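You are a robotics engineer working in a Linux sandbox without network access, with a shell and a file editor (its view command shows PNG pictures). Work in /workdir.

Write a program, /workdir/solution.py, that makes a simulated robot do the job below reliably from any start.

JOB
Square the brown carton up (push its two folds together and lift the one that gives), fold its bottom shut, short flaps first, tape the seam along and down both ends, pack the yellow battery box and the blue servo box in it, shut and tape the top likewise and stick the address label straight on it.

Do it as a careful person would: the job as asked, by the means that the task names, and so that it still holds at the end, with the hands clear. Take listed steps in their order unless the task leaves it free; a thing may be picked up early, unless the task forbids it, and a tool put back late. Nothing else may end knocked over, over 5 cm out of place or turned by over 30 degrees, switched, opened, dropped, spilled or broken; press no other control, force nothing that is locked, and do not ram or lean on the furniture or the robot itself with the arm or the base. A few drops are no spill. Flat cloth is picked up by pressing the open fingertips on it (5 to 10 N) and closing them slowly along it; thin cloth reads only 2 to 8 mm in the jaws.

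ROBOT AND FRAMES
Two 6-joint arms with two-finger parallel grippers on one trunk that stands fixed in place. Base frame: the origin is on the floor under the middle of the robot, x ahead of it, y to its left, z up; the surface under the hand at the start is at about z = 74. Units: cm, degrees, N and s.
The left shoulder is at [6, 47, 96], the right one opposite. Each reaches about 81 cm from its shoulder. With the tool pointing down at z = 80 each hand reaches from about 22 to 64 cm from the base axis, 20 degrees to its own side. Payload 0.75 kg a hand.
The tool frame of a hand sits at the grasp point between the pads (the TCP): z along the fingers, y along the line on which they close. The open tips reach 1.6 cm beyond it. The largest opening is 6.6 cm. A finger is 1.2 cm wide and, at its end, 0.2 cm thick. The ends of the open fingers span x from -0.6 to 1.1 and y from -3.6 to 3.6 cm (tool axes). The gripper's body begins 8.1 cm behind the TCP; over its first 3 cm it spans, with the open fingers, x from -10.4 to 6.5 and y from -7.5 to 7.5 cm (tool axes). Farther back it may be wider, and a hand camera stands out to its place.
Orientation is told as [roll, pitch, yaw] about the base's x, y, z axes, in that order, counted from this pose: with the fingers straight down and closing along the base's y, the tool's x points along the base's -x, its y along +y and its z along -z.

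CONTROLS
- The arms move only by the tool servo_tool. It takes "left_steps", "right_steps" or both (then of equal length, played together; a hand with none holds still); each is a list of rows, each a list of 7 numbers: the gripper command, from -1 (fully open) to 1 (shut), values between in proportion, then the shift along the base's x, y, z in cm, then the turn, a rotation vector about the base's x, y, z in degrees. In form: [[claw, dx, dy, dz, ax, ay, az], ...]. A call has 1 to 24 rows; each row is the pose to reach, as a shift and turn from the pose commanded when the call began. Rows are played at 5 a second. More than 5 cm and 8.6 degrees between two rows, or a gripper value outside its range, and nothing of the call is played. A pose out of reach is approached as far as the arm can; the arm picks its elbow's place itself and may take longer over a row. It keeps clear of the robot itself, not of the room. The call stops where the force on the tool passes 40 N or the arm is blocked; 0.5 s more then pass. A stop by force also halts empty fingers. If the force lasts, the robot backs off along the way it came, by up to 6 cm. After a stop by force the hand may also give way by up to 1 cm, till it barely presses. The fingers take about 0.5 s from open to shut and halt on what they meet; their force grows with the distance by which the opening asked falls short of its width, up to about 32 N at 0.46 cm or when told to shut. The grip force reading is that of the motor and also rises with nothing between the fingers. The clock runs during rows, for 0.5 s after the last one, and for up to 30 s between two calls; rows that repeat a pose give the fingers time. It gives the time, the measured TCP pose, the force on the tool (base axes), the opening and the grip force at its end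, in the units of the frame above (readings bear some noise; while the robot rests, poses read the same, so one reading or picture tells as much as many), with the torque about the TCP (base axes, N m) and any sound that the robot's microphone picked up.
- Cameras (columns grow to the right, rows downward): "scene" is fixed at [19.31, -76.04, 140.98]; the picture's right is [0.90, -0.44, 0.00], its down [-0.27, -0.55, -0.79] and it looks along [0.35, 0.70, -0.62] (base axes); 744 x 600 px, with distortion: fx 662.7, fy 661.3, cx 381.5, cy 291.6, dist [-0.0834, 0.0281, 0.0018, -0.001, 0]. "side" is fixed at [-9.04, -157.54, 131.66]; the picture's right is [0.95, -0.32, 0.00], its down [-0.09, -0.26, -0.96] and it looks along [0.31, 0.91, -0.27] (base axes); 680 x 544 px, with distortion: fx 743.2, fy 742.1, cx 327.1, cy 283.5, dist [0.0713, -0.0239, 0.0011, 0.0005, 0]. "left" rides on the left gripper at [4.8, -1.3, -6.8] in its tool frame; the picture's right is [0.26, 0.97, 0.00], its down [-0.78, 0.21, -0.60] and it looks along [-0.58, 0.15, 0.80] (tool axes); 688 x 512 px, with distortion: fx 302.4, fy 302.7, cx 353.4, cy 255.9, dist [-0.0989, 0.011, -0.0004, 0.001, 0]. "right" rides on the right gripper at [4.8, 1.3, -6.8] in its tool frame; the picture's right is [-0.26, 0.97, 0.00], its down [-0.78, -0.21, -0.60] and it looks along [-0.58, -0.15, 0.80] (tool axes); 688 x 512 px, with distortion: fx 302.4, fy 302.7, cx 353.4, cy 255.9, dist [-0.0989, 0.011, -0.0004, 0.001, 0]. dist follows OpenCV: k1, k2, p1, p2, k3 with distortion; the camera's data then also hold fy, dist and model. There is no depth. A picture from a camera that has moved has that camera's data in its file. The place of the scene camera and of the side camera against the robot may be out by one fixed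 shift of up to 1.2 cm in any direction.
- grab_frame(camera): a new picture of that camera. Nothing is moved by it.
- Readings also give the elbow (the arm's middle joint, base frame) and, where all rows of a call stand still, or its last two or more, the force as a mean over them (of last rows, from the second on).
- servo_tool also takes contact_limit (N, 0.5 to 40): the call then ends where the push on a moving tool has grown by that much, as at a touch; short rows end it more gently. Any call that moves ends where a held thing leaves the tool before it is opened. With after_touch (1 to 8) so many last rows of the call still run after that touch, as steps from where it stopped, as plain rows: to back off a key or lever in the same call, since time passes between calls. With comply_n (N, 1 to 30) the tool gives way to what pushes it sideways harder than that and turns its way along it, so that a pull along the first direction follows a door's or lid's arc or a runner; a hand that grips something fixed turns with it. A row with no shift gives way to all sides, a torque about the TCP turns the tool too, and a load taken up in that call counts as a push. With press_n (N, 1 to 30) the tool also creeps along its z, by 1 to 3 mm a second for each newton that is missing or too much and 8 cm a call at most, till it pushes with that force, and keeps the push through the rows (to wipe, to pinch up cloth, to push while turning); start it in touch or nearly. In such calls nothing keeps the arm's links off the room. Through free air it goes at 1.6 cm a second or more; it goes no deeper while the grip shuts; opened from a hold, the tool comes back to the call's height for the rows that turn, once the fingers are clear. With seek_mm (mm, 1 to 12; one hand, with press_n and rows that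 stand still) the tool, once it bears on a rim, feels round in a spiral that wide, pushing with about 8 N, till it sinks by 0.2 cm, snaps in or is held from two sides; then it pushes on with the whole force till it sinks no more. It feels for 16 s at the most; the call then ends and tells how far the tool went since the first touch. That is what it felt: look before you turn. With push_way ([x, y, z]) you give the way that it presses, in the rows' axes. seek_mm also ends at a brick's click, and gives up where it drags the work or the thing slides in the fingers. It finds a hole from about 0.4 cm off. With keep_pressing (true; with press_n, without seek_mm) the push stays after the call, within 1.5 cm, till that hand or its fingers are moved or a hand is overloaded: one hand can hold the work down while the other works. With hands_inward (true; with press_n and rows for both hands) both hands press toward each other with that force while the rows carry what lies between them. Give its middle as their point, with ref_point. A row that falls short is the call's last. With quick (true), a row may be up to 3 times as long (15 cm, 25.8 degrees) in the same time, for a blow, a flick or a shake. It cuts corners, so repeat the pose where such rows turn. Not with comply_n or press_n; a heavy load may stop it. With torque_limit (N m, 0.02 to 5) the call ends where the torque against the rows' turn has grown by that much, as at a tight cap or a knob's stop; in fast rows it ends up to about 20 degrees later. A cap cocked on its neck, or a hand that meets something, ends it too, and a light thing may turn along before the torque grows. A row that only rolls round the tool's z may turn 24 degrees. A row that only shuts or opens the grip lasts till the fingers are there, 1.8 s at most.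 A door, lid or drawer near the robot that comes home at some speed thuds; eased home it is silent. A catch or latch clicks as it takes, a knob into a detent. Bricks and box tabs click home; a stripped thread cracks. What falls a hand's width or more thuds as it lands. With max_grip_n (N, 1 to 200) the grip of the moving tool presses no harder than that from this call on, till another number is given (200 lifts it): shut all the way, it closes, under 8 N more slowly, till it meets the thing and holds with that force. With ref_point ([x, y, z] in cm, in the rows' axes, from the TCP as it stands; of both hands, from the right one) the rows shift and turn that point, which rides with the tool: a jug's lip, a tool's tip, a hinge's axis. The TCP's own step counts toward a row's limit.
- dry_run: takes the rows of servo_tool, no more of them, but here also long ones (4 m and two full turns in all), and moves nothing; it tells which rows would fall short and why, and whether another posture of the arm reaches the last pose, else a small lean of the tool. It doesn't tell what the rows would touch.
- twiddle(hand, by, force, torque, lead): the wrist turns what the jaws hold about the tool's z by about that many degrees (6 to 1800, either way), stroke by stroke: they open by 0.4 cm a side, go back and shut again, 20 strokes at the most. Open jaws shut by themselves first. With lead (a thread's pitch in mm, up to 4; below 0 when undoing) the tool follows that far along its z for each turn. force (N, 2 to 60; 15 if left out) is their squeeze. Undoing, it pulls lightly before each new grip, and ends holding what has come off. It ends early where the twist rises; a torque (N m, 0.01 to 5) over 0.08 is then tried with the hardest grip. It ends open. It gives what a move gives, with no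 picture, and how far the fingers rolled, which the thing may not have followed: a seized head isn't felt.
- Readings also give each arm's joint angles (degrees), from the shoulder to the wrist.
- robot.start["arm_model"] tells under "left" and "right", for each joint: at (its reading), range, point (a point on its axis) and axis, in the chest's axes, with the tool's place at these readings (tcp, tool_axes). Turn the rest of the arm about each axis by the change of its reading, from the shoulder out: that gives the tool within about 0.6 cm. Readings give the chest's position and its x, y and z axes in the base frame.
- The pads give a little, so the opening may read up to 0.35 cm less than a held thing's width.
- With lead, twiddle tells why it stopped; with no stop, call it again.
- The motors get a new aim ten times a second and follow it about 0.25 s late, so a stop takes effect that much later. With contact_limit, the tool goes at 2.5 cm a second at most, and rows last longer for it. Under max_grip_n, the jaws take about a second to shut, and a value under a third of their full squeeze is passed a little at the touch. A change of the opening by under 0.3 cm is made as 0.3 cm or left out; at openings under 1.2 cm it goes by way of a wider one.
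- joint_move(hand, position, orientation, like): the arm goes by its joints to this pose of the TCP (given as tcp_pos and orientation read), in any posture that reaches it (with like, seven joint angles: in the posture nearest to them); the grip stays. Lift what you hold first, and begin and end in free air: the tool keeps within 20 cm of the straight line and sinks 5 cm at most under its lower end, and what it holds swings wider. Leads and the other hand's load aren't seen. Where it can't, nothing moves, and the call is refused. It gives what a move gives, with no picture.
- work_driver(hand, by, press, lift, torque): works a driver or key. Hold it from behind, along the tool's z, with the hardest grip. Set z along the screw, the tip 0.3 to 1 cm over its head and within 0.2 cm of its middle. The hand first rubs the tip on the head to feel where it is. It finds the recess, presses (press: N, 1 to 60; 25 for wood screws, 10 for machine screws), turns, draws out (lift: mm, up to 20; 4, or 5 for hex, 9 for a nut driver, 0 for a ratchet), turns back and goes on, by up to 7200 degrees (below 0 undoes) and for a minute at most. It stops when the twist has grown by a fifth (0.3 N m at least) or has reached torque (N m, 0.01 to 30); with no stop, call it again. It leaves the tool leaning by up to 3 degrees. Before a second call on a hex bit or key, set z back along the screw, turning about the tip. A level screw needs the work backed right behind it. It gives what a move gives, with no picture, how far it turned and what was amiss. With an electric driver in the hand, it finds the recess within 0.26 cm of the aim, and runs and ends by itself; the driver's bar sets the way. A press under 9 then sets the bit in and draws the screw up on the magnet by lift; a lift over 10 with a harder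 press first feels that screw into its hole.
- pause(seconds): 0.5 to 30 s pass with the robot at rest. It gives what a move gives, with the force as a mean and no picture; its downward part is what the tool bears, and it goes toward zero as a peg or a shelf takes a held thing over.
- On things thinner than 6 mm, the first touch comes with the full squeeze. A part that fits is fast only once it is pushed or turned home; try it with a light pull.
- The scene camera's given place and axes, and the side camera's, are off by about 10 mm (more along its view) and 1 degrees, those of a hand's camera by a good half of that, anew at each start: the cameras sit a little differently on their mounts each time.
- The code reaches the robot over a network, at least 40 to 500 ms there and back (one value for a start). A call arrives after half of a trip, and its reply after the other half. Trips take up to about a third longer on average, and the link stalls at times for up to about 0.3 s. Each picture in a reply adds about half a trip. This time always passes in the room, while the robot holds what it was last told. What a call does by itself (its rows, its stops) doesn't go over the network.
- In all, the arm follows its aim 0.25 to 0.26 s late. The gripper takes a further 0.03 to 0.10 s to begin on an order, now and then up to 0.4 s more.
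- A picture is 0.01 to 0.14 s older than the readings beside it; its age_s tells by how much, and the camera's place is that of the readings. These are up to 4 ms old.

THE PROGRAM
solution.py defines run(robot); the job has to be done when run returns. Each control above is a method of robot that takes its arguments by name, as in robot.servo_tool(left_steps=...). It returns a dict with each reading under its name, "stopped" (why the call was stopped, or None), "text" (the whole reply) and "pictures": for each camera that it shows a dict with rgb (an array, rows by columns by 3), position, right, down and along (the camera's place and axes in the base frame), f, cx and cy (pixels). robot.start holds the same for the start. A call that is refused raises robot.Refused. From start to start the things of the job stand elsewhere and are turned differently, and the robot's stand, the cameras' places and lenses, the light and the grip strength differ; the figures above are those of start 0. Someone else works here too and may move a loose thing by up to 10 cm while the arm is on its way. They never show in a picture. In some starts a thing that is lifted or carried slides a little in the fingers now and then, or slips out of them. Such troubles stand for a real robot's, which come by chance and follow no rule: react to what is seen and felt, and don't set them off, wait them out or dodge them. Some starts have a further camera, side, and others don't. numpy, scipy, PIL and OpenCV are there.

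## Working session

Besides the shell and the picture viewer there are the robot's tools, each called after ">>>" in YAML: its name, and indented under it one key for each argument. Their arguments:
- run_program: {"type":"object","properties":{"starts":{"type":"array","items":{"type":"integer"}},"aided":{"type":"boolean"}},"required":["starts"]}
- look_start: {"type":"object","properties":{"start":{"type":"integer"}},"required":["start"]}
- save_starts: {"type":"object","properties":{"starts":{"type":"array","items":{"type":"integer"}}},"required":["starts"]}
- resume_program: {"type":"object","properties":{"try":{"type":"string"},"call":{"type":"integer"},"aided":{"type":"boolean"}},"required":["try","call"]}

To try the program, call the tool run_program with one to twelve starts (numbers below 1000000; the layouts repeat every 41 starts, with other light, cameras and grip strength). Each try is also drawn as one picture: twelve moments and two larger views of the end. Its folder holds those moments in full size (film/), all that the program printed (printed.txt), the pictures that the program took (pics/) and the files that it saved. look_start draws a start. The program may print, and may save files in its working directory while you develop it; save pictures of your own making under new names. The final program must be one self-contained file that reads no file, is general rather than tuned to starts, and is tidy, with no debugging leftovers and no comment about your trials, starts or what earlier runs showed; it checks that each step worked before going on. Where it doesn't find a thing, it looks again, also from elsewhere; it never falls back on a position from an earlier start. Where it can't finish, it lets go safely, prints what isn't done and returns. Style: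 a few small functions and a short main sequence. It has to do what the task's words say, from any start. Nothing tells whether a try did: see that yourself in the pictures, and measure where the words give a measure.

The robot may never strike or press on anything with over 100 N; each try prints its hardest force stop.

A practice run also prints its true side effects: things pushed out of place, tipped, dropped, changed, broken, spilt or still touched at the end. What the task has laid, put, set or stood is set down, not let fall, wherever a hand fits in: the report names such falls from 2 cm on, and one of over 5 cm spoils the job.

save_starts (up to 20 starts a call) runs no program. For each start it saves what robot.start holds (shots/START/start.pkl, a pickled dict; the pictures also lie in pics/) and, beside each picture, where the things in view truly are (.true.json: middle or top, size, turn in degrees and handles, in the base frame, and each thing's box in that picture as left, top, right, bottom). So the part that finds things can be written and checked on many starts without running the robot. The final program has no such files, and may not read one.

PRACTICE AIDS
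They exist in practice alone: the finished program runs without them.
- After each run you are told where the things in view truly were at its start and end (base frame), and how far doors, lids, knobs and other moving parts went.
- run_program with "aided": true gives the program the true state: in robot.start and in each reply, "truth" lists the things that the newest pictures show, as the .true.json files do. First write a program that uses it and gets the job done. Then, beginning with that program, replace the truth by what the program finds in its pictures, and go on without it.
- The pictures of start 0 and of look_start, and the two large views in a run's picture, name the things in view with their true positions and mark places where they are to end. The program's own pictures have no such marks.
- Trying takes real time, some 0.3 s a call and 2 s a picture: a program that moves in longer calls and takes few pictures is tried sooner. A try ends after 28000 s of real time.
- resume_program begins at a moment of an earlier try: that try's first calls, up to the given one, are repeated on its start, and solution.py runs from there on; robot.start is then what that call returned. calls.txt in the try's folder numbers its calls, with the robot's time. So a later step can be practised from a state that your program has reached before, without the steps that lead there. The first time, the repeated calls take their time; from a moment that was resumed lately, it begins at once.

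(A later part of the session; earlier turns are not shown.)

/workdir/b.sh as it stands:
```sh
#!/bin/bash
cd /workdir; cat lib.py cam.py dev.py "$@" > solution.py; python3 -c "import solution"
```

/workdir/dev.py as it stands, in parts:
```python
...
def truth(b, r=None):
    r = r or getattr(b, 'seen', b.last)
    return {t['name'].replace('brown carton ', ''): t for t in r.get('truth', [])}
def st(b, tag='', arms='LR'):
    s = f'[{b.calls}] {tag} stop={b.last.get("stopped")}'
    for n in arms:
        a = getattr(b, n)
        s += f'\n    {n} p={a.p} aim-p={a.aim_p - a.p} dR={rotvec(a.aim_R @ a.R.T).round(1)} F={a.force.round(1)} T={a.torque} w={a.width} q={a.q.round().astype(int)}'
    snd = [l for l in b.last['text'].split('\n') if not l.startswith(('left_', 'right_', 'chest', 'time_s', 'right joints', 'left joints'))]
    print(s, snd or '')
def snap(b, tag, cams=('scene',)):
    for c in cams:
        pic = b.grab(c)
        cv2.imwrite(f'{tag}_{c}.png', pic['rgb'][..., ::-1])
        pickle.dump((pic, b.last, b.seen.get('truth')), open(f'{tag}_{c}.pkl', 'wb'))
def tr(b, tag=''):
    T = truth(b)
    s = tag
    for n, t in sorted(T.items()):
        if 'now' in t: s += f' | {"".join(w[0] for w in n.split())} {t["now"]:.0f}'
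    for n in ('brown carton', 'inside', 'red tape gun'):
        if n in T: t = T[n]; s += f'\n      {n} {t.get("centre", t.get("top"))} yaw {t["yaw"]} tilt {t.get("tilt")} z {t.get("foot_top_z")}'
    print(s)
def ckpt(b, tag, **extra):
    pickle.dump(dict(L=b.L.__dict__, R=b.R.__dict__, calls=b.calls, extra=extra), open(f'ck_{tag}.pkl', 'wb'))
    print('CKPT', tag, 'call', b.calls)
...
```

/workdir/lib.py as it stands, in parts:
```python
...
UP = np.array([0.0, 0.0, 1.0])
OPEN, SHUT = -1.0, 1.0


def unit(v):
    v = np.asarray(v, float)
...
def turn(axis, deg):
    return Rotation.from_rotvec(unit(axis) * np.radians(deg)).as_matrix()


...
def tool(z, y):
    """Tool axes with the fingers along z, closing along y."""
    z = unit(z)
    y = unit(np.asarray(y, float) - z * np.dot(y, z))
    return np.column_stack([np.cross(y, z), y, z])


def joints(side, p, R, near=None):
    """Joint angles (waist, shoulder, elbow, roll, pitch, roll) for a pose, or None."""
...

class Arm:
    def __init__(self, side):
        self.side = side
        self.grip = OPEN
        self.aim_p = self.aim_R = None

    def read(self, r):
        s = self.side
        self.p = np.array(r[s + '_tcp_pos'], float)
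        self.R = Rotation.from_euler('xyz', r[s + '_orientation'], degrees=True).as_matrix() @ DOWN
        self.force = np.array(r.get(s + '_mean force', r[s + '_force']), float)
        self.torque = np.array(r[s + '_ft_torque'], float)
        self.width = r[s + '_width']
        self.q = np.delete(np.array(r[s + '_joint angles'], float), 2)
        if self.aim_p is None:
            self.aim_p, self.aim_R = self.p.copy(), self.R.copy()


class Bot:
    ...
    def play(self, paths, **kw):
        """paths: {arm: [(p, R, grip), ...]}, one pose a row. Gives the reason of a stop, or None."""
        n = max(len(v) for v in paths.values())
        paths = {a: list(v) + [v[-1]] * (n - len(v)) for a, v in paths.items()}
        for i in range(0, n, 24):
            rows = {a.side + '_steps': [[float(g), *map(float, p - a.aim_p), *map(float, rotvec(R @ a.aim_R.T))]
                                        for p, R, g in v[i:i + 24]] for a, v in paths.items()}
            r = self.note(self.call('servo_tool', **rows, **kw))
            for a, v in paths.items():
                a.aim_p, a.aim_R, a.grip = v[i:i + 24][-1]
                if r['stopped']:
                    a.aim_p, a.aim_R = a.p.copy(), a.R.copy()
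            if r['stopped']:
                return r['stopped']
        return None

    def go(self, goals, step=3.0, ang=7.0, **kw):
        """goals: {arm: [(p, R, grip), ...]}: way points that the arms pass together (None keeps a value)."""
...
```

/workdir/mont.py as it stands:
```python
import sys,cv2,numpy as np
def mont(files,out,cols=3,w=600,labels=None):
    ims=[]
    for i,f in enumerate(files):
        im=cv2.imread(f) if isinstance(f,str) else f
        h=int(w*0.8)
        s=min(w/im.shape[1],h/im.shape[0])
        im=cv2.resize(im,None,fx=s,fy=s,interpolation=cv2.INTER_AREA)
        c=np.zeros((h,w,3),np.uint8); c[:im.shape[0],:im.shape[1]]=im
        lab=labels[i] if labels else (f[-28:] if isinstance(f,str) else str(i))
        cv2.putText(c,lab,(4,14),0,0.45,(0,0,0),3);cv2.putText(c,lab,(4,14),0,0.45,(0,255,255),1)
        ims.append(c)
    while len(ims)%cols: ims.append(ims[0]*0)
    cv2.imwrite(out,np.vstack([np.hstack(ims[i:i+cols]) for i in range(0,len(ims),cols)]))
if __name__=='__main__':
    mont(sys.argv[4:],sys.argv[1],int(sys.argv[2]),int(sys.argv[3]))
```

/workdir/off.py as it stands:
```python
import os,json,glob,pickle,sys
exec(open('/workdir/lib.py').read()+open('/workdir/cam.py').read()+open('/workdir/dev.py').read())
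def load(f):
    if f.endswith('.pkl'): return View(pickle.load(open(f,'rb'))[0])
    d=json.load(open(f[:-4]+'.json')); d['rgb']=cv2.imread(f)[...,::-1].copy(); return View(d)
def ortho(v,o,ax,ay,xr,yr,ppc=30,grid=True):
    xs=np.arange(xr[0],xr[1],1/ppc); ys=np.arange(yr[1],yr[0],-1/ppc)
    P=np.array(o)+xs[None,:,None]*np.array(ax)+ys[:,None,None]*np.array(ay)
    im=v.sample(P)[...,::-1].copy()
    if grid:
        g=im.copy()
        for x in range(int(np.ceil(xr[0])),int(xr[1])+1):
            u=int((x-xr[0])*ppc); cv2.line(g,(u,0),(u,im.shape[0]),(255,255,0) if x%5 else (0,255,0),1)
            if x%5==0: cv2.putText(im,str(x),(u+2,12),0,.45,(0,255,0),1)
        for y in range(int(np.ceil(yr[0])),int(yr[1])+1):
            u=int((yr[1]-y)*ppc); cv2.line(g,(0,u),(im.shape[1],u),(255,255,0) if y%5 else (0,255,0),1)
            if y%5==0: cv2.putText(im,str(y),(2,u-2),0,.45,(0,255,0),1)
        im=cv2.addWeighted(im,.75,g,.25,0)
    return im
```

View /workdir/v/a.png

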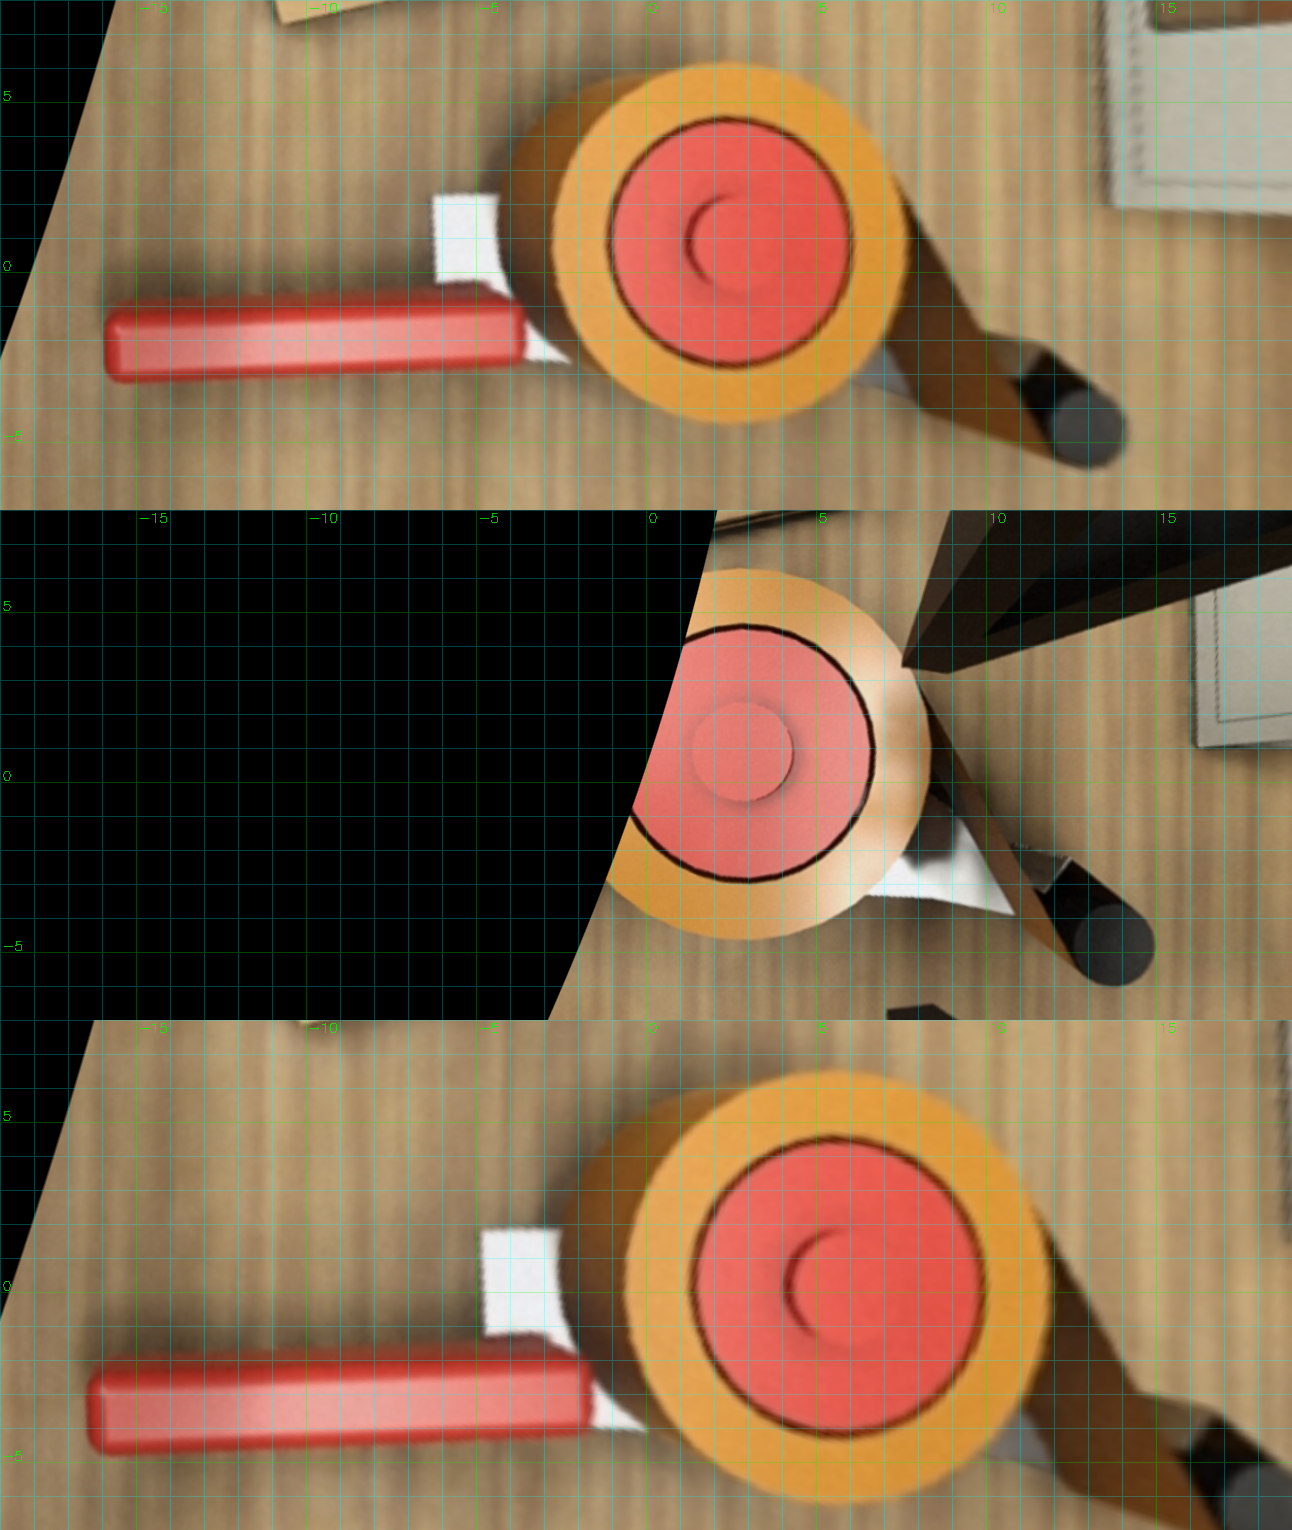

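```bash
cd /workdir; cat > e.py <<'E'
def run(robot):
    b = Bot(robot); L, R = b.L, b.R
    T = truth(b); c = np.array(T['brown carton']['centre']); c[2] = 74
    u = turn(UP, T['brown carton']['yaw'])[:, 0]; h = np.cross(UP, u)
    def pose(tip, lean, s):  # lean>0: fingertips lead toward the carton, s=+1 right hand
        z = -UP * np.cos(np.radians(lean)) - s * u * np.sin(np.radians(lean))
        Rm = tool(z, s * h)
        return tip - 1.6 * z, Rm
    lf, rf = c - 10 * u, c + 24 * u
    print(pose(rf, 0, 1)[1], joints('right', *pose(rf, 0, 1)), joints('left', *pose(lf, 0, -1)))
    b.go({L: [(*pose(lf - 2.5 * u + 12 * UP, 0, -1), OPEN), pose(lf - 2.5 * u + 2 * UP, 0, -1)], R: [(*pose(rf + 2.5 * u + 12 * UP, 0, 1), OPEN), pose(rf + 2.5 * u + 2 * UP, 0, 1)]})
    st(b, 'above')
    for z in (1, 0, -0.5, -1):
        b.go({L: [pose(lf - 2.5 * u + z * UP, 0, -1)], R: [pose(rf + 2.5 * u + z * UP, 0, 1)]}); st(b, f'z{z}')
    snap(b, 'a', ['scene', 'right', 'left'])
    for d in (1.0, 0.3, -0.3):
        b.go({L: [pose(lf - d * u - .5 * UP, 0, -1)], R: [pose(rf + d * u - .5 * UP, 0, 1)]}, step=0.5); st(b, f'd{d}')
    snap(b, 'b', ['scene']); tr(b)
    ckpt(b, 'a', c=c, u=u)
    for th in (10, 20, 35, 50):
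        t = np.radians(th)
        tip = c + (10 + 14 * np.cos(t) - 0.3) * u + (14 * np.sin(t) - 1.0) * UP
        b.go({R: [pose(tip, 0, 1)]}, step=0.7); st(b, f'th{th}'); snap(b, f'c{th}'); tr(b)
E
./b.sh e.py
```

```text
(no output)
```

>>> run_program:
  starts: [32]
  aided: true

```text
start 32: the program ran to its end; ended at 18 s after 20 calls; force stops 0; side effects: none; picture: runs/006_start32/film.png
truly, at the start (base frame, cm): brown carton middle [43.0, -13.5, 74.2], turned -90.0 degrees; yellow battery box middle [46.7, 4.2, 75.7], turned 99.0 degrees; brown carton inside top [39.0, -13.5, 81.3], turned -90.0 degrees; blue servo box middle [33.7, 11.0, 75.4], turned 17.0 degrees; address label middle [58.0, 8.0, 81.5], turned -90.0 degrees; brown carton left bottom flap middle [35.3, -10.5, 74.8], turned to 0.0 degrees (shut 90.0, open 0.0); brown carton front bottom flap middle [34.9, -13.5, 74.2], turned to 0.0 degrees (shut 90.0, open 0.0); brown carton left wall middle [43.0, -10.5, 74.8], turned to 2.0 degrees (shut 90.0, open 0.0); brown carton back bottom flap middle [34.9, -27.5, 75.1], turned to 0.0 degrees (shut 90.0, open 0.0); brown carton back wall middle [43.0, -27.5, 75.1], turned to 178.0 degrees (shut 90.0, open 0.0); brown carton right bottom flap middle [35.3, -30.5, 74.4], turned to -0.0 degrees (shut 90.0, open 0.0); brown carton left top flap middle [50.7, -10.5, 74.8], turned to 0.0 degrees (shut 90.0, open 0.0); label feeder middle [60.6, 8.0, 77.7], turned -90.0 degrees; brown carton right wall middle [43.0, -30.5, 74.4], turned to 2.0 degrees (shut 90.0, open 0.0); brown carton front top flap middle [51.1, -13.5, 74.2], turned to 0.0 degrees (shut 90.0, open 0.0); brown carton back top flap middle [51.1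, -27.5, 75.1], turned to 0.0 degrees (shut 90.0, open 0.0)
truly, at the end (base frame, cm): brown carton middle [43.0, -13.5, 74.2], turned -90.0 degrees; yellow battery box middle [46.7, 4.2, 75.7], turned 99.0 degrees; brown carton inside top [39.0, -13.5, 81.3], turned -90.0 degrees; blue servo box middle [33.7, 11.0, 75.4], turned 17.0 degrees; address label middle [58.0, 8.0, 81.5], turned -90.0 degrees; brown carton left wall middle [43.0, -10.5, 74.8], turned to 2.0 degrees (shut 90.0, open 0.0); brown carton left bottom flap middle [35.3, -10.5, 74.8], turned to 0.0 degrees (shut 90.0, open 0.0); brown carton left top flap middle [50.7, -10.5, 74.8], turned to 0.0 degrees (shut 90.0, open 0.0); brown carton front bottom flap middle [34.9, -13.5, 74.2], turned to 0.0 degrees (shut 90.0, open 0.0); brown carton front top flap middle [51.1, -13.5, 74.2], turned to 0.0 degrees (shut 90.0, open 0.0); brown carton back wall middle [43.0, -27.5, 75.1], turned to 178.0 degrees (shut 90.0, open 0.0); brown carton right wall middle [43.0, -30.5, 74.4], turned to 2.0 degrees (shut 90.0, open 0.0); brown carton back bottom flap middle [34.9, -27.5, 75.1], turned to 0.0 degrees (shut 90.0, open 0.0); brown carton right bottom flap middle [35.3, -30.5, 74.4], turned to -0.0 degrees (shut 90.0, open 0.0); label feeder middle [60.6, 8.0, 77.7], turned -90.0 degrees; brown carton back top flap middle [51.1, -27.5, 75.1], turned to 0.0 degrees (shut 90.0, open 0.0)
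truly, parts that move: brown carton left bottom flap turns from 90 (shut) to 0 (open) degrees: 0 at the start, 0 to 0 on the way, 0 at the end; brown carton front bottom flap turns from 90 (shut) to 0 (open) degrees: 0 at the start, 0 to 0 on the way, 0 at the end; brown carton left wall turns from 90 (shut) to 0 (open) degrees: 2 at the start, 2 to 2 on the way, 2 at the end; brown carton back bottom flap turns from 90 (shut) to 0 (open) degrees: 0 at the start, 0 to 0 on the way, 0 at the end; brown carton back wall turns from 90 (shut) to 0 (open) degrees: 178 at the start, 178 to 178 on the way, 178 at the end; brown carton right bottom flap turns from 90 (shut) to 0 (open) degrees: -0 at the start, -0 to -0 on the way, -0 at the end; brown carton left top flap turns from 90 (shut) to 0 (open) degrees: 0 at the start, 0 to 0 on the way, 0 at the end; brown carton right wall turns from 90 (shut) to 0 (open) degrees: 2 at the start, 2 to 2 on the way, 2 at the end
wn carton [43.0, -13.5, 74.2] yaw -90.0 tilt 0 z [74.0, 74.3]
      inside [39.0, -13.5, 81.3] yaw -90.0 tilt None z None
      red tape gun [47.4, -49.1, 76.9] yaw 2.0 tilt 0 z [74.0, 79.8]
CKPT a call 12
[13] th10 stop=None
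    L p=[41.43 -0.54 85.99] aim-p=[  1.57  -3.26 -10.89] dR=[-1.9  0.1 10. ] F=[ 0.7 -0.8  0.8] T=[0.18 0.12 0.01] w=6.6 q=[ 54  69  12  -1 100 134]
    R p=[ 41.67 -35.78  87.62] aim-p=[  1.33  -1.21 -10.59] dR=[ 1.3 -1.3 -7. ] F=[ 0.1 -1.8 -4.5] T=[ 0.06 -0.24  0.04] w=6.6 q=[ 18  13 110  -1  59 101] 
 | bbf 0 | btf 0 | bw 178 | fbf 0 | lbf 0 | ltf 0 | lw 2 | rbf -0 | rtf -0 | rw 2
      brown carton [43.0, -13.5, 74.2] yaw -90.0 tilt 0 z [74.0, 74.3]
      inside [39.0, -13.5, 81.3] yaw -90.0 tilt None z None
      red tape gun [47.4, -49.1, 76.9] yaw 2.0 tilt 0 z [74.0, 79.8]
[15] th20 stop=None
    L p=[41.41 -0.54 85.96] aim-p=[  1.59  -3.26 -10.86] dR=[-1.9 -0.  10. ] F=[ 0.4 -0.8 -0.2] T=[0.13 0.1  0.01] w=6.6 q=[ 54  69  12  -1 100 134]
    R p=[ 41.69 -35.13  89.8 ] aim-p=[  1.31  -1.23 -10.41] dR=[ 1.3 -1.4 -7.1] F=[ 1.5  0.  -5. ] T=[ 0.04 -0.18  0.05] w=6.6 q=[ 19  12 107  -1  63 102] 
 | bbf 0 | btf 0 | bw 178 | fbf 0 | lbf 0 | ltf 0 | lw 2 | rbf -0 | rtf -0 | rw 2
      brown carton [43.0, -13.5, 74.2] yaw -90.0 tilt 0 z [74.0, 74.3]
      inside [39.0, -13.5, 81.3] yaw -90.0 tilt None z None
      red tape gun [47.4, -49.1, 76.9] yaw 2.0 tilt 0 z [74.0, 79.8]
[17] th35 stop=None
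    L p=[41.42 -0.5  85.96] aim-p=[  1.58  -3.3  -10.86] dR=[-2. -0. 10.] F=[ 1.3 -1.3 -0.2] T=[ 0.13  0.12 -0.01] w=6.6 q=[ 54  69  12  -1 100 134]
    R p=[ 41.9  -33.38  93.  ] aim-p=[  1.1   -1.29 -10.37] dR=[ 1.5 -1.6 -7. ] F=[-0.6 -0.7 -5. ] T=[ 0.05 -0.21  0.01] w=6.6 q=[ 21  11 102  -1  70 105] 
 | bbf 0 | btf 0 | bw 178 | fbf 0 | ftf 0 | lbf 0 | ltf 0 | lw 2 | rbf -0 | rtf -0 | rw 2
      brown carton [43.0, -13.5, 74.2] yaw -90.0 tilt 0 z [74.0, 74.3]
      inside [39.0, -13.5, 81.3] yaw -90.0 tilt None z None
[19] th50 stop=None
    L p=[41.4  -0.5  85.93] aim-p=[  1.6   -3.3  -10.83] dR=[-2. -0. 10.] F=[ 0.3 -1.  -0.1] T=[0.07 0.15 0.  ] w=6.6 q=[ 54  69  12  -1 100 134]
    R p=[ 41.93 -30.87  95.74] aim-p=[  1.07  -1.33 -10.42] dR=[ 1.6 -1.3 -7. ] F=[ 0.6 -1.  -4.2] T=[ 0.11 -0.22  0.01] w=6.6 q=[ 25  10  96  -1  75 108] 
 | bbf 0 | btf 0 | bw 178 | fbf 0 | ftf 0 | lbf 0 | ltf 0 | lw 2 | rbf -0 | rw 2
      brown carton [43.0, -13.5, 74.2] yaw -90.0 tilt 0 z [74.0, 74.3]
      inside [39.0, -13.5, 81.3] yaw -90.0 tilt None z None
```

```bash
cd /workdir; head -22 runs/006_start32/printed.txt; grep -c . runs/006_start32/printed.txt
```

```text
[[-0.  1. -0.]
 [ 1.  0.  0.]
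 [ 0.  0. -1.]] [ 14.4   29.15 113.04   0.    37.81 104.4 ] None
[1] above stop=None
    L p=[41.87  0.66 89.06] aim-p=[  1.13  -1.66 -11.46] dR=[-1.9 -0.1 10.1] F=[-5.9  6.9 -0.5] T=[-0.19 -0.11 -0.01] w=6.6 q=[ 53  64  16  -1 101 132]
    R p=[ 42.26 -37.89  89.57] aim-p=[  0.74  -2.11 -11.97] dR=[ 0.9  0.5 -7.5] F=[0.4 0.4 3.5] T=[-0.11  0.24  0.08] w=6.6 q=[ 15  10 110  -1  60  98] ['left hand out of reach, approached as far as the arm can: row 12 (row 12: the arm is stretched; short by 0.8 cm and 3.0 degrees)']
[2] z1 stop=None
    L p=[41.71  0.84 85.87] aim-p=[ 1.29 -1.84 -9.27] dR=[-3.4 -1.3 10.1] F=[  9.  -12.8  -0.5] T=[ 0.11  0.16 -0.01] w=6.6 q=[ 53  64  21  -1  98 132]
    R p=[ 42.13 -38.02  88.71] aim-p=[  0.87  -1.98 -12.11] dR=[ 0.7  0.8 -7.3] F=[0.8 0.3 3.2] T=[-0.12  0.2   0.05] w=6.6 q=[ 14  11 111  -1  58  98] 
[3] z0 stop=None
    L p=[41.69  0.86 85.09] aim-p=[ 1.31 -1.86 -9.49] dR=[-3.2 -1.1 10.1] F=[ 12.5 -15.2  -1.3] T=[0.19 0.15 0.  ] w=6.6 q=[ 53  63  26  -1  94 133]
    R p=[ 42.14 -38.07  87.77] aim-p=[  0.86  -1.93 -12.17] dR=[ 0.7  0.8 -7.2] F=[1.1 0.3 2.7] T=[-0.08  0.19  0.02] w=6.6 q=[ 14  12 112  -1  56  98] 
[4] z-0.5 stop=None
    L p=[41.69  0.86 84.44] aim-p=[ 1.31 -1.86 -9.34] dR=[-3.2 -1.2 10.1] F=[ 13.6 -16.9  -0.6] T=[ 0.17  0.14 -0.03] w=6.6 q=[ 53  63  27  -1  93 133]
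    R p=[ 42.04 -38.11  87.2 ] aim-p=[  0.96  -1.89 -12.1 ] dR=[ 0.6  0.8 -7.2] F=[0.1 0.1 2.8] T=[-0.11  0.2   0.  ] w=6.6 q=[ 14  12 112  -1  55  98] 
[5] z-1 stop=None
    L p=[41.65  0.87 83.97] aim-p=[ 1.35 -1.87 -9.37] dR=[-3.2 -1.1 10.1] F=[ 13.4 -16.4  -0.2] T=[ 0.16  0.14 -0.01] w=6.6 q=[ 53  63  28  -1  92 133]
    R p=[ 42.11 -38.09  86.77] aim-p=[  0.89  -1.91 -12.17] dR=[ 0.6  0.8 -7.2] F=[0.  1.6 3.5] T=[-0.06  0.25  0.  ] w=6.6 q=[ 14  13 112  -1  54  98] 
[9] d1.0 stop=None
    L p=[41.69 -0.38 87.05] aim-p=[  1.31  -2.12 -11.95] dR=[-1.3  0.5 10. ] F=[-5.5  9.1  1.8] T=[-0.19 -0.11 -0.02] w=6.6 q=[ 53  66  16  -1  99 133]
    R p=[ 41.86 -36.89  86.85] aim-p=[  1.14  -1.61 -11.75] dR=[ 0.8  0.5 -7. ] F=[-6.4 -2.   0.1] T=[ 0.03 -0.25  0.05] w=6.6 q=[ 16  13 112  -1  55 100] ['left hand out of reach, approached as far as the arm can: row 4 (row 4: joint 2 at its end (1 is at the shoulder); short by 0.5 cm and 0.0 degrees)']
[10] d0.3 stop=None
58
```

```bash
cd /workdir; python3 -c "
from off import *
from mont import mont
ims=[];S=(0,1,5,8,13,16,24,34,38)
for s in S:
    v=load(f'shots/{s}/pics/000_scene.png')
    im=ortho(v,[0,0,74],[0,-1,0],[1,0,0],(-40,65),(10,85),6,False)
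    for x in range(10,85,10): cv2.line(im,(0,(85-x)*6),(630,(85-x)*6),(0,255,0),1); cv2.putText(im,str(x),(0,(85-x)*6),0,.4,(0,255,0),1)
    for y in range(-60,41,10): cv2.line(im,((40-y)*6,0),((40-y)*6,450),(0,255,0),1);cv2.putText(im,str(y),((40-y)*6,440),0,.4,(0,255,0),1)
    ims.append(im)
mont(ims,'v/a.png',3,630,[str(s) for s in S])
"
```

```text
(no output)
```

View /workdir/v/a.png

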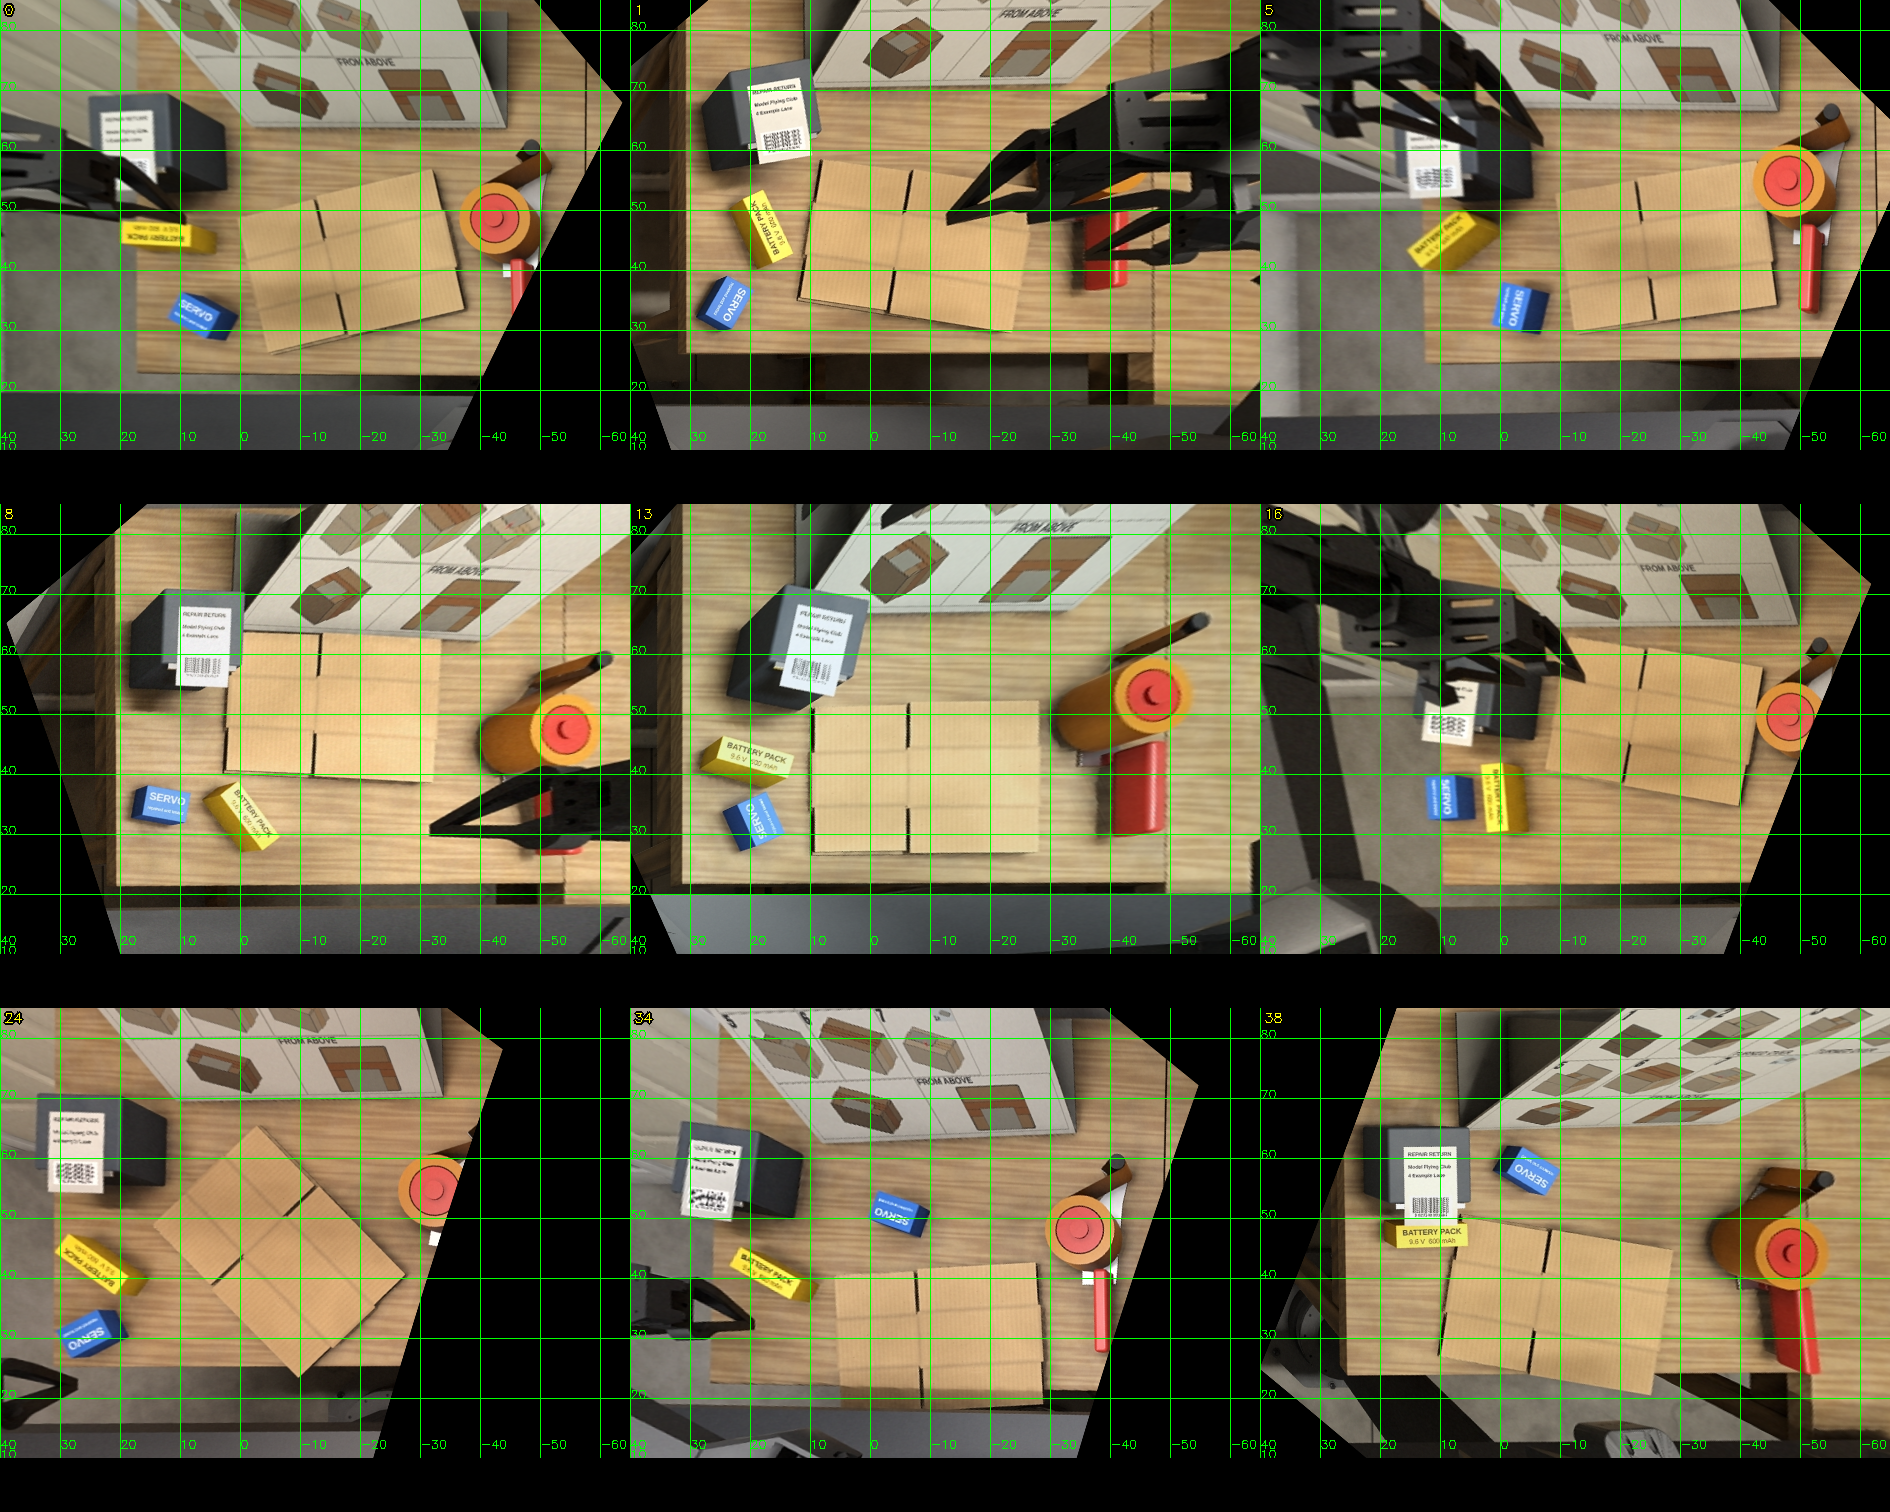

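```bash
cd /workdir; python3 - <<'E'
s=open('lib.py').read()
s=s.replace('''class Arm:
''','''def slack(side, p, R):
    """How many degrees the nearest joint is from its end at this pose (below 0: out of reach)."""
    q = joints(side, p, R)
    return -99.0 if q is None else min(np.min(q - JOINT_MIN), np.min(JOINT_MAX - q))


class Arm:
''')
s=s.replace('''OPEN, SHUT = -1.0, 1.0
''','''OPEN, SHUT = -1.0, 1.0
JOINT_MIN = np.array([-175, -104, 16, -175, -105, -175])
JOINT_MAX = np.array([175, 70, 178, 175, 126, 175])
''')
s=s.replace('''        for i in range(0, n, 24):
''','''        for a, v in paths.items():
            for k, (p, R, g) in enumerate(v):
                if slack(a.side, p, R) < 0:
                    print('REACH', a.side, k, len(v), p, R[:, 2], joints(a.side, p, R))
                    break
        for i in range(0, n, 24):
''')
s=s.replace('''            for a, v in paths.items():
                a.aim_p, a.aim_R, a.grip = v[i:i + 24][-1]
                if r['stopped']:
                    a.aim_p, a.aim_R = a.p.copy(), a.R.copy()
            if r['stopped']:
                return r['stopped']
''','''            why = r['stopped'] or ('out of reach' if 'out of reach' in r['text'] else None)
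            for a, v in paths.items():
                a.aim_p, a.aim_R, a.grip = v[i:i + 24][-1]
                if why:
                    a.aim_p, a.aim_R = a.p.copy(), a.R.copy()
            if why:
                return why
''')
open('lib.py','w').write(s)
E
cat > e.py <<'E'
def run(robot):
    b = Bot(robot); L, R = b.L, b.R
    T = truth(b); c = np.array(T['brown carton']['centre']); c[2] = 74
    u = turn(UP, T['brown carton']['yaw'])[:, 0]; h = np.cross(UP, u)
    def pose(tip, lean, s):  # lean>0: fingertips lead toward the carton, s=+1 right hand
        z = -UP * np.cos(np.radians(lean)) - s * u * np.sin(np.radians(lean))
        Rm = tool(z, -s * h)
        return tip - 1.6 * z, Rm
    lf, rf = c - 10 * u, c + 24 * u
    b.go({L: [(*pose(lf - 2.5 * u + 12 * UP, 0, -1), OPEN), pose(lf - 2.5 * u + 2 * UP, 0, -1)], R: [(*pose(rf + 2.5 * u + 12 * UP, 0, 1), OPEN), pose(rf + 2.5 * u + 2 * UP, 0, 1)]})
    st(b, 'above')
    for z in (1, 0, -0.5, -1):
        b.go({L: [pose(lf - 2.5 * u + z * UP, 0, -1)], R: [pose(rf + 2.5 * u + z * UP, 0, 1)]}); st(b, f'z{z}')
    snap(b, 'a', ['scene', 'right', 'left'])
    for d in (1.0, 0.3, -0.3):
        b.go({L: [pose(lf - d * u - .5 * UP, 0, -1)], R: [pose(rf + d * u - .5 * UP, 0, 1)]}, step=0.5); st(b, f'd{d}')
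    snap(b, 'b', ['scene']); tr(b)
    ckpt(b, 'a', c=c, u=u)
    for th in (10, 20, 35, 50):
        t = np.radians(th)
        tip = c + (10 + 14 * np.cos(t) - 0.3) * u + (14 * np.sin(t) - 1.0) * UP
        b.go({R: [pose(tip, 0, 1)]}, step=0.7); st(b, f'th{th}'); snap(b, f'c{th}'); tr(b)
    print('.'*3000)
E
./b.sh e.py
```

```text
(no output)
```

>>> run_program:
  starts: [13]
  aided: true

```text
start 13: the program ran to its end; ended at 26 s after 20 calls; force stops 0; side effects: none; picture: runs/007_start13/film.png
truly, at the start (base frame, cm): brown carton middle [37.1, 2.3, 74.2], turned -90.0 degrees; yellow battery box middle [39.3, 23.6, 75.7], turned -106.0 degrees; brown carton inside top [33.2, 2.3, 81.3], turned -90.0 degrees; blue servo box middle [30.3, 22.1, 75.4], turned 24.0 degrees; address label middle [51.9, 19.0, 81.5], turned -102.0 degrees; brown carton back bottom flap middle [29.0, -11.7, 75.1], turned to 0.0 degrees (shut 90.0, open 0.0); brown carton back wall middle [37.1, -11.7, 75.1], turned to 178.0 degrees (shut 90.0, open 0.0); brown carton right bottom flap middle [29.4, -14.7, 74.4], turned to -0.0 degrees (shut 90.0, open 0.0); brown carton front bottom flap middle [29.0, 2.3, 74.2], turned to 0.0 degrees (shut 90.0, open 0.0); brown carton left bottom flap middle [29.4, 5.3, 74.8], turned to 0.0 degrees (shut 90.0, open 0.0); brown carton right wall middle [37.2, -14.8, 74.4], turned to 2.0 degrees (shut 90.0, open 0.0); brown carton left wall middle [37.1, 5.3, 74.8], turned to 2.0 degrees (shut 90.0, open 0.0); brown carton back top flap middle [45.3, -11.7, 75.1], turned to 0.0 degrees (shut 90.0, open 0.0); brown carton right top flap middle [44.9, -14.7, 74.4], turned to -0.0 degrees (shut 90.0, open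 0.0); brown carton front top flap middle [45.3, 2.3, 74.2], turned to 0.0 degrees (shut 90.0, open 0.0); brown carton left top flap middle [44.9, 5.3, 74.8], turned to 0.0 degrees (shut 90.0, open 0.0)
truly, at the end (base frame, cm): brown carton middle [37.2, 2.3, 74.2], turned -90.0 degrees; yellow battery box middle [46.0, 22.5, 75.7], turned -100.0 degrees; brown carton inside top [33.2, 2.3, 81.3], turned -90.0 degrees; blue servo box middle [30.3, 22.1, 75.4], turned 24.0 degrees; address label middle [51.9, 19.0, 81.5], turned -102.0 degrees; brown carton left wall middle [37.2, 5.3, 74.8], turned to 2.0 degrees (shut 90.0, open 0.0); brown carton right wall middle [37.1, -14.7, 74.4], turned to 2.0 degrees (shut 90.0, open 0.0); brown carton back wall middle [37.1, -11.7, 75.1], turned to 178.0 degrees (shut 90.0, open 0.0); brown carton left top flap middle [45.0, 5.3, 74.8], turned to 0.0 degrees (shut 90.0, open 0.0); brown carton left bottom flap middle [29.5, 5.4, 74.8], turned to 0.0 degrees (shut 90.0, open 0.0); brown carton right bottom flap middle [29.3, -14.6, 74.4], turned to -0.0 degrees (shut 90.0, open 0.0); brown carton right top flap middle [44.8, -14.7, 74.4], turned to -0.0 degrees (shut 90.0, open 0.0); brown carton back bottom flap middle [29.0, -11.6, 75.1], turned to 0.0 degrees (shut 90.0, open 0.0); brown carton back top flap middle [45.2, -11.7, 75.1], turned to 0.0 degrees (shut 90.0, open 0.0); brown carton front top flap middle [45.3, 2.3, 74.2], turned to 0.0 degrees (shut 90.0, open 0.0); brown carton front bottom flap middle [29.1, 2.4, 74.2], turned to 0.0 degrees (shut 90.0, open 0.0)
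truly, parts that move: brown carton back bottom flap turns from 90 (shut) to 0 (open) degrees: 0 at the start, 0 to 0 on the way, 0 at the end; brown carton back wall turns from 90 (shut) to 0 (open) degrees: 178 at the start, 178 to 178 on the way, 178 at the end; brown carton right bottom flap turns from 90 (shut) to 0 (open) degrees: -0 at the start, -0 to -0 on the way, -0 at the end; brown carton front bottom flap turns from 90 (shut) to 0 (open) degrees: 0 at the start, 0 to 0 on the way, 0 at the end; brown carton left bottom flap turns from 90 (shut) to 0 (open) degrees: 0 at the start, 0 to 0 on the way, 0 at the end; brown carton right wall turns from 90 (shut) to 0 (open) degrees: 2 at the start, 2 to 2 on the way, 2 at the end; brown carton left wall turns from 90 (shut) to 0 (open) degrees: 2 at the start, 2 to 2 on the way, 2 at the end; brown carton back top flap turns from 90 (shut) to 0 (open) degrees: 0 at the start, 0 to 0 on the way, 0 at the end
..........................................................................................................................................................................................................................................................................................................................................................................................................................................................................................................................................................................................................................................................................................................................................................................................................................................................................................................................................................................................................................................................................................................................................................................................................................................................................................................................................................................................................................................................................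.........................................................................................................................................................................................................................................................................................................................................................................................................................................................................................................................................................................................................................................................................................................................................................................................................................................................................................................................................................................................................................................................................................................................
```

```bash
cd /workdir; d=$(ls -d runs/* | tail -1); grep -v '^\.\.\.\|inside\|tape gun' $d/printed.txt; python3 mont.py v/a.png 3 620 $d/a_{right,left}.png $d/b_scene.png $d/c{10,20,50}_scene.png
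```

```text
[1] above stop=None
    L p=[37.08 14.93 78.37] aim-p=[ 0.02 -0.13 -0.77] dR=[ 0.9 -0.1 -0.1] F=[ 2.  -1.7  3.2] T=[ 0.14  0.1  -0.01] w=6.6 q=[ 46  34  97   1  49 -45]
    R p=[ 37.05 -24.29  78.52] aim-p=[ 0.05  0.09 -0.92] dR=[-0.5 -1.4 -0. ] F=[1.2 0.9 2.2] T=[-0.16  0.15  0.04] w=6.6 q=[ 36  26 112   2  44 -56] 
[2] z1 stop=None
    L p=[37.02 14.94 77.26] aim-p=[ 0.08 -0.14 -0.66] dR=[ 0.9 -0.1 -0.1] F=[ 1.4 -1.6  2.5] T=[ 0.17  0.08 -0.05] w=6.6 q=[ 46  35  97   1  48 -45]
    R p=[ 37.06 -24.29  77.49] aim-p=[ 0.04  0.09 -0.89] dR=[-0.5 -1.4 -0.1] F=[1.8 1.1 3.4] T=[-0.17  0.15  0.03] w=6.6 q=[ 36  27 112   2  42 -56] 
[3] z0 stop=None
    L p=[37.   14.91 76.22] aim-p=[ 0.1  -0.11 -0.62] dR=[ 0.9 -0.1 -0.1] F=[ 1.3 -1.4  2.9] T=[ 0.15  0.09 -0.01] w=6.6 q=[ 46  36  97   1  46 -45]
    R p=[ 37.07 -24.29  76.55] aim-p=[ 0.03  0.09 -0.95] dR=[-0.5 -1.4 -0. ] F=[1.3 1.  2.9] T=[-0.14  0.16 -0.01] w=6.6 q=[ 36  28 112   2  41 -56] 
[4] z-0.5 stop=None
    L p=[36.99 14.93 75.9 ] aim-p=[ 0.11 -0.13 -0.8 ] dR=[ 0.9 -0.1  0.1] F=[ 1.  -0.2 10.1] T=[ 0.22  0.47 -0.05] w=6.6 q=[ 46  37  97   1  46 -45]
    R p=[ 37.01 -24.3   75.98] aim-p=[ 0.09  0.1  -0.88] dR=[-0.5 -1.4 -0. ] F=[1.8 0.4 2.9] T=[-0.16  0.18  0.01] w=6.6 q=[ 36  29 112   2  40 -56] 
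[5] z-1 stop=None
    L p=[37.01 14.9  75.89] aim-p=[ 0.09 -0.1  -1.29] dR=[ 1.  -0.   0.5] F=[-4.   4.8 18.1] T=[ 0.25  0.73 -0.19] w=6.6 q=[ 46  37  97   1  46 -46]
    R p=[ 37.03 -24.33  75.8 ] aim-p=[ 0.07  0.13 -1.2 ] dR=[-0.6 -1.4 -0. ] F=[-2.4 -1.9 11.9] T=[-0.2  -0.08 -0.06] w=6.55 q=[ 36  30 112   2  40 -56] 
[9] d1.0 stop=None
    L p=[36.98 14.79 75.84] aim-p=[ 0.12 -1.49 -0.74] dR=[-0.5 -0.9  1.1] F=[-11.1  21.   18.5] T=[ 0.08  0.59 -0.45] w=6.6 q=[ 46  38  95   0  48 -45]
    R p=[ 37.07 -23.72  75.82] aim-p=[ 0.03  1.02 -0.72] dR=[-0.  -1.7  1.2] F=[-5.3 -9.2  6.5] T=[ 0.05 -0.26 -0.11] w=6.58 q=[ 36  30 110   2  41 -54] 
[10] d0.3 stop=None
    L p=[37.07 14.24 75.85] aim-p=[ 0.03 -1.64 -0.75] dR=[-0.9 -1.   1.3] F=[-11.5  24.   21.5] T=[ 0.31  0.78 -0.56] w=6.6 q=[ 46  38  94   0  49 -45]
    R p=[ 37.04 -22.93  75.8 ] aim-p=[ 0.06  0.93 -0.7 ] dR=[-0.1 -1.6  1. ] F=[-6.2 -9.8  6.5] T=[ 0.03 -0.32 -0.17] w=6.58 q=[ 37  31 109   2  41 -53] 
[11] d-0.3 stop=None
    L p=[37.16 13.78 75.87] aim-p=[-0.06 -1.78 -0.77] dR=[-1.1 -1.1  1.5] F=[-12.8  25.4  23.4] T=[ 0.26  0.82 -0.57] w=6.6 q=[ 47  39  92   0  50 -45]
    R p=[ 37.05 -22.34  75.84] aim-p=[ 0.05  0.94 -0.74] dR=[-0.  -1.7  1.1] F=[ -4.7 -10.5   7.8] T=[-0.11 -0.34 -0.26] w=6.6 q=[ 38  31 108   2  42 -52] 
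 | bbf 0 | btf 0 | bw 178 | ftf 0 | lbf 0 | ltf 0 | lw 2 | rbf -0 | rtf -0 | rw 2
      brown carton [37.1, 2.3, 74.2] yaw -90.0 tilt 0 z [74.0, 74.3]
CKPT a call 12
[13] th10 stop=None
    L p=[37.19 13.73 75.85] aim-p=[-0.09 -1.73 -0.75] dR=[-1.  -1.   1.5] F=[-11.3  23.9  21.2] T=[ 0.23  0.82 -0.53] w=6.6 q=[ 47  39  92   0  50 -45]
    R p=[ 36.24 -22.05  76.14] aim-p=[0.86 0.86 0.89] dR=[ 1.  -3.3  0. ] F=[-0.9 -1.5 -4.7] T=[ 0.13 -0.17  0.05] w=6.6 q=[ 39  31 108   2  44 -52] 
 | bbf 0 | btf 0 | bw 178 | ftf 0 | lbf 0 | ltf 0 | lw 2 | rbf -0 | rtf -0 | rw 2
      brown carton [37.2, 2.3, 74.2] yaw -90.0 tilt 0 z [74.0, 74.3]
[15] th20 stop=None
    L p=[37.22 13.63 75.87] aim-p=[-0.12 -1.63 -0.77] dR=[-1.  -1.   1.6] F=[-10.3  22.1  20.5] T=[ 0.33  0.81 -0.55] w=6.6 q=[ 47  39  92   0  50 -45]
    R p=[ 36.33 -21.4   78.44] aim-p=[0.77 0.84 0.95] dR=[ 1.  -3.3 -0.1] F=[-1.  -0.7 -4.9] T=[ 0.13 -0.16 -0.01] w=6.6 q=[ 40  28 106   2  48 -52] 
 | bbf 0 | btf 0 | bw 178 | ftf 0 | lbf 0 | ltf 0 | lw 2 | rbf -0 | rtf -0 | rw 2
      brown carton [37.2, 2.3, 74.2] yaw -90.0 tilt 0 z [74.0, 74.3]
[17] th35 stop=None
    L p=[37.23 13.57 75.86] aim-p=[-0.13 -1.57 -0.76] dR=[-0.9 -0.9  1.6] F=[-8.4 20.1 19. ] T=[ 0.4   0.79 -0.55] w=6.6 q=[ 47  39  92   0  50 -45]
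    R p=[ 36.38 -19.61  81.55] aim-p=[0.72 0.74 1.08] dR=[ 1.  -3.4 -0.1] F=[-0.4 -1.3 -6.2] T=[ 0.18 -0.13 -0.04] w=6.6 q=[ 41  26 102   2  54 -50] 
 | bbf 0 | btf 0 | bw 178 | fbf 0 | ftf 0 | lbf 0 | ltf 0 | lw 2 | rbf -0 | rtf -0 | rw 2
      brown carton [37.2, 2.3, 74.2] yaw -90.0 tilt 0 z [74.0, 74.3]
[19] th50 stop=None
    L p=[37.24 13.5  75.86] aim-p=[-0.14 -1.5  -0.76] dR=[-0.9 -0.8  1.7] F=[-7.9 19.  18.3] T=[ 0.42  0.79 -0.54] w=6.6 q=[ 47  39  92   0  50 -45]
    R p=[ 36.53 -17.15  84.27] aim-p=[0.57 0.75 1.05] dR=[ 1.1 -3.3 -0.1] F=[-0.2 -0.8 -4.2] T=[ 0.18 -0.11  0.  ] w=6.6 q=[ 44  26  96   2  61 -47] 
 | bbf 0 | btf 0 | bw 178 | fbf 0 | ftf 0 | lbf 0 | ltf 0 | lw 2 | rbf -0 | rtf -0 | rw 2
      brown carton [37.2, 2.3, 74.2] yaw -90.0 tilt 0 z [74.0, 74.3]
```

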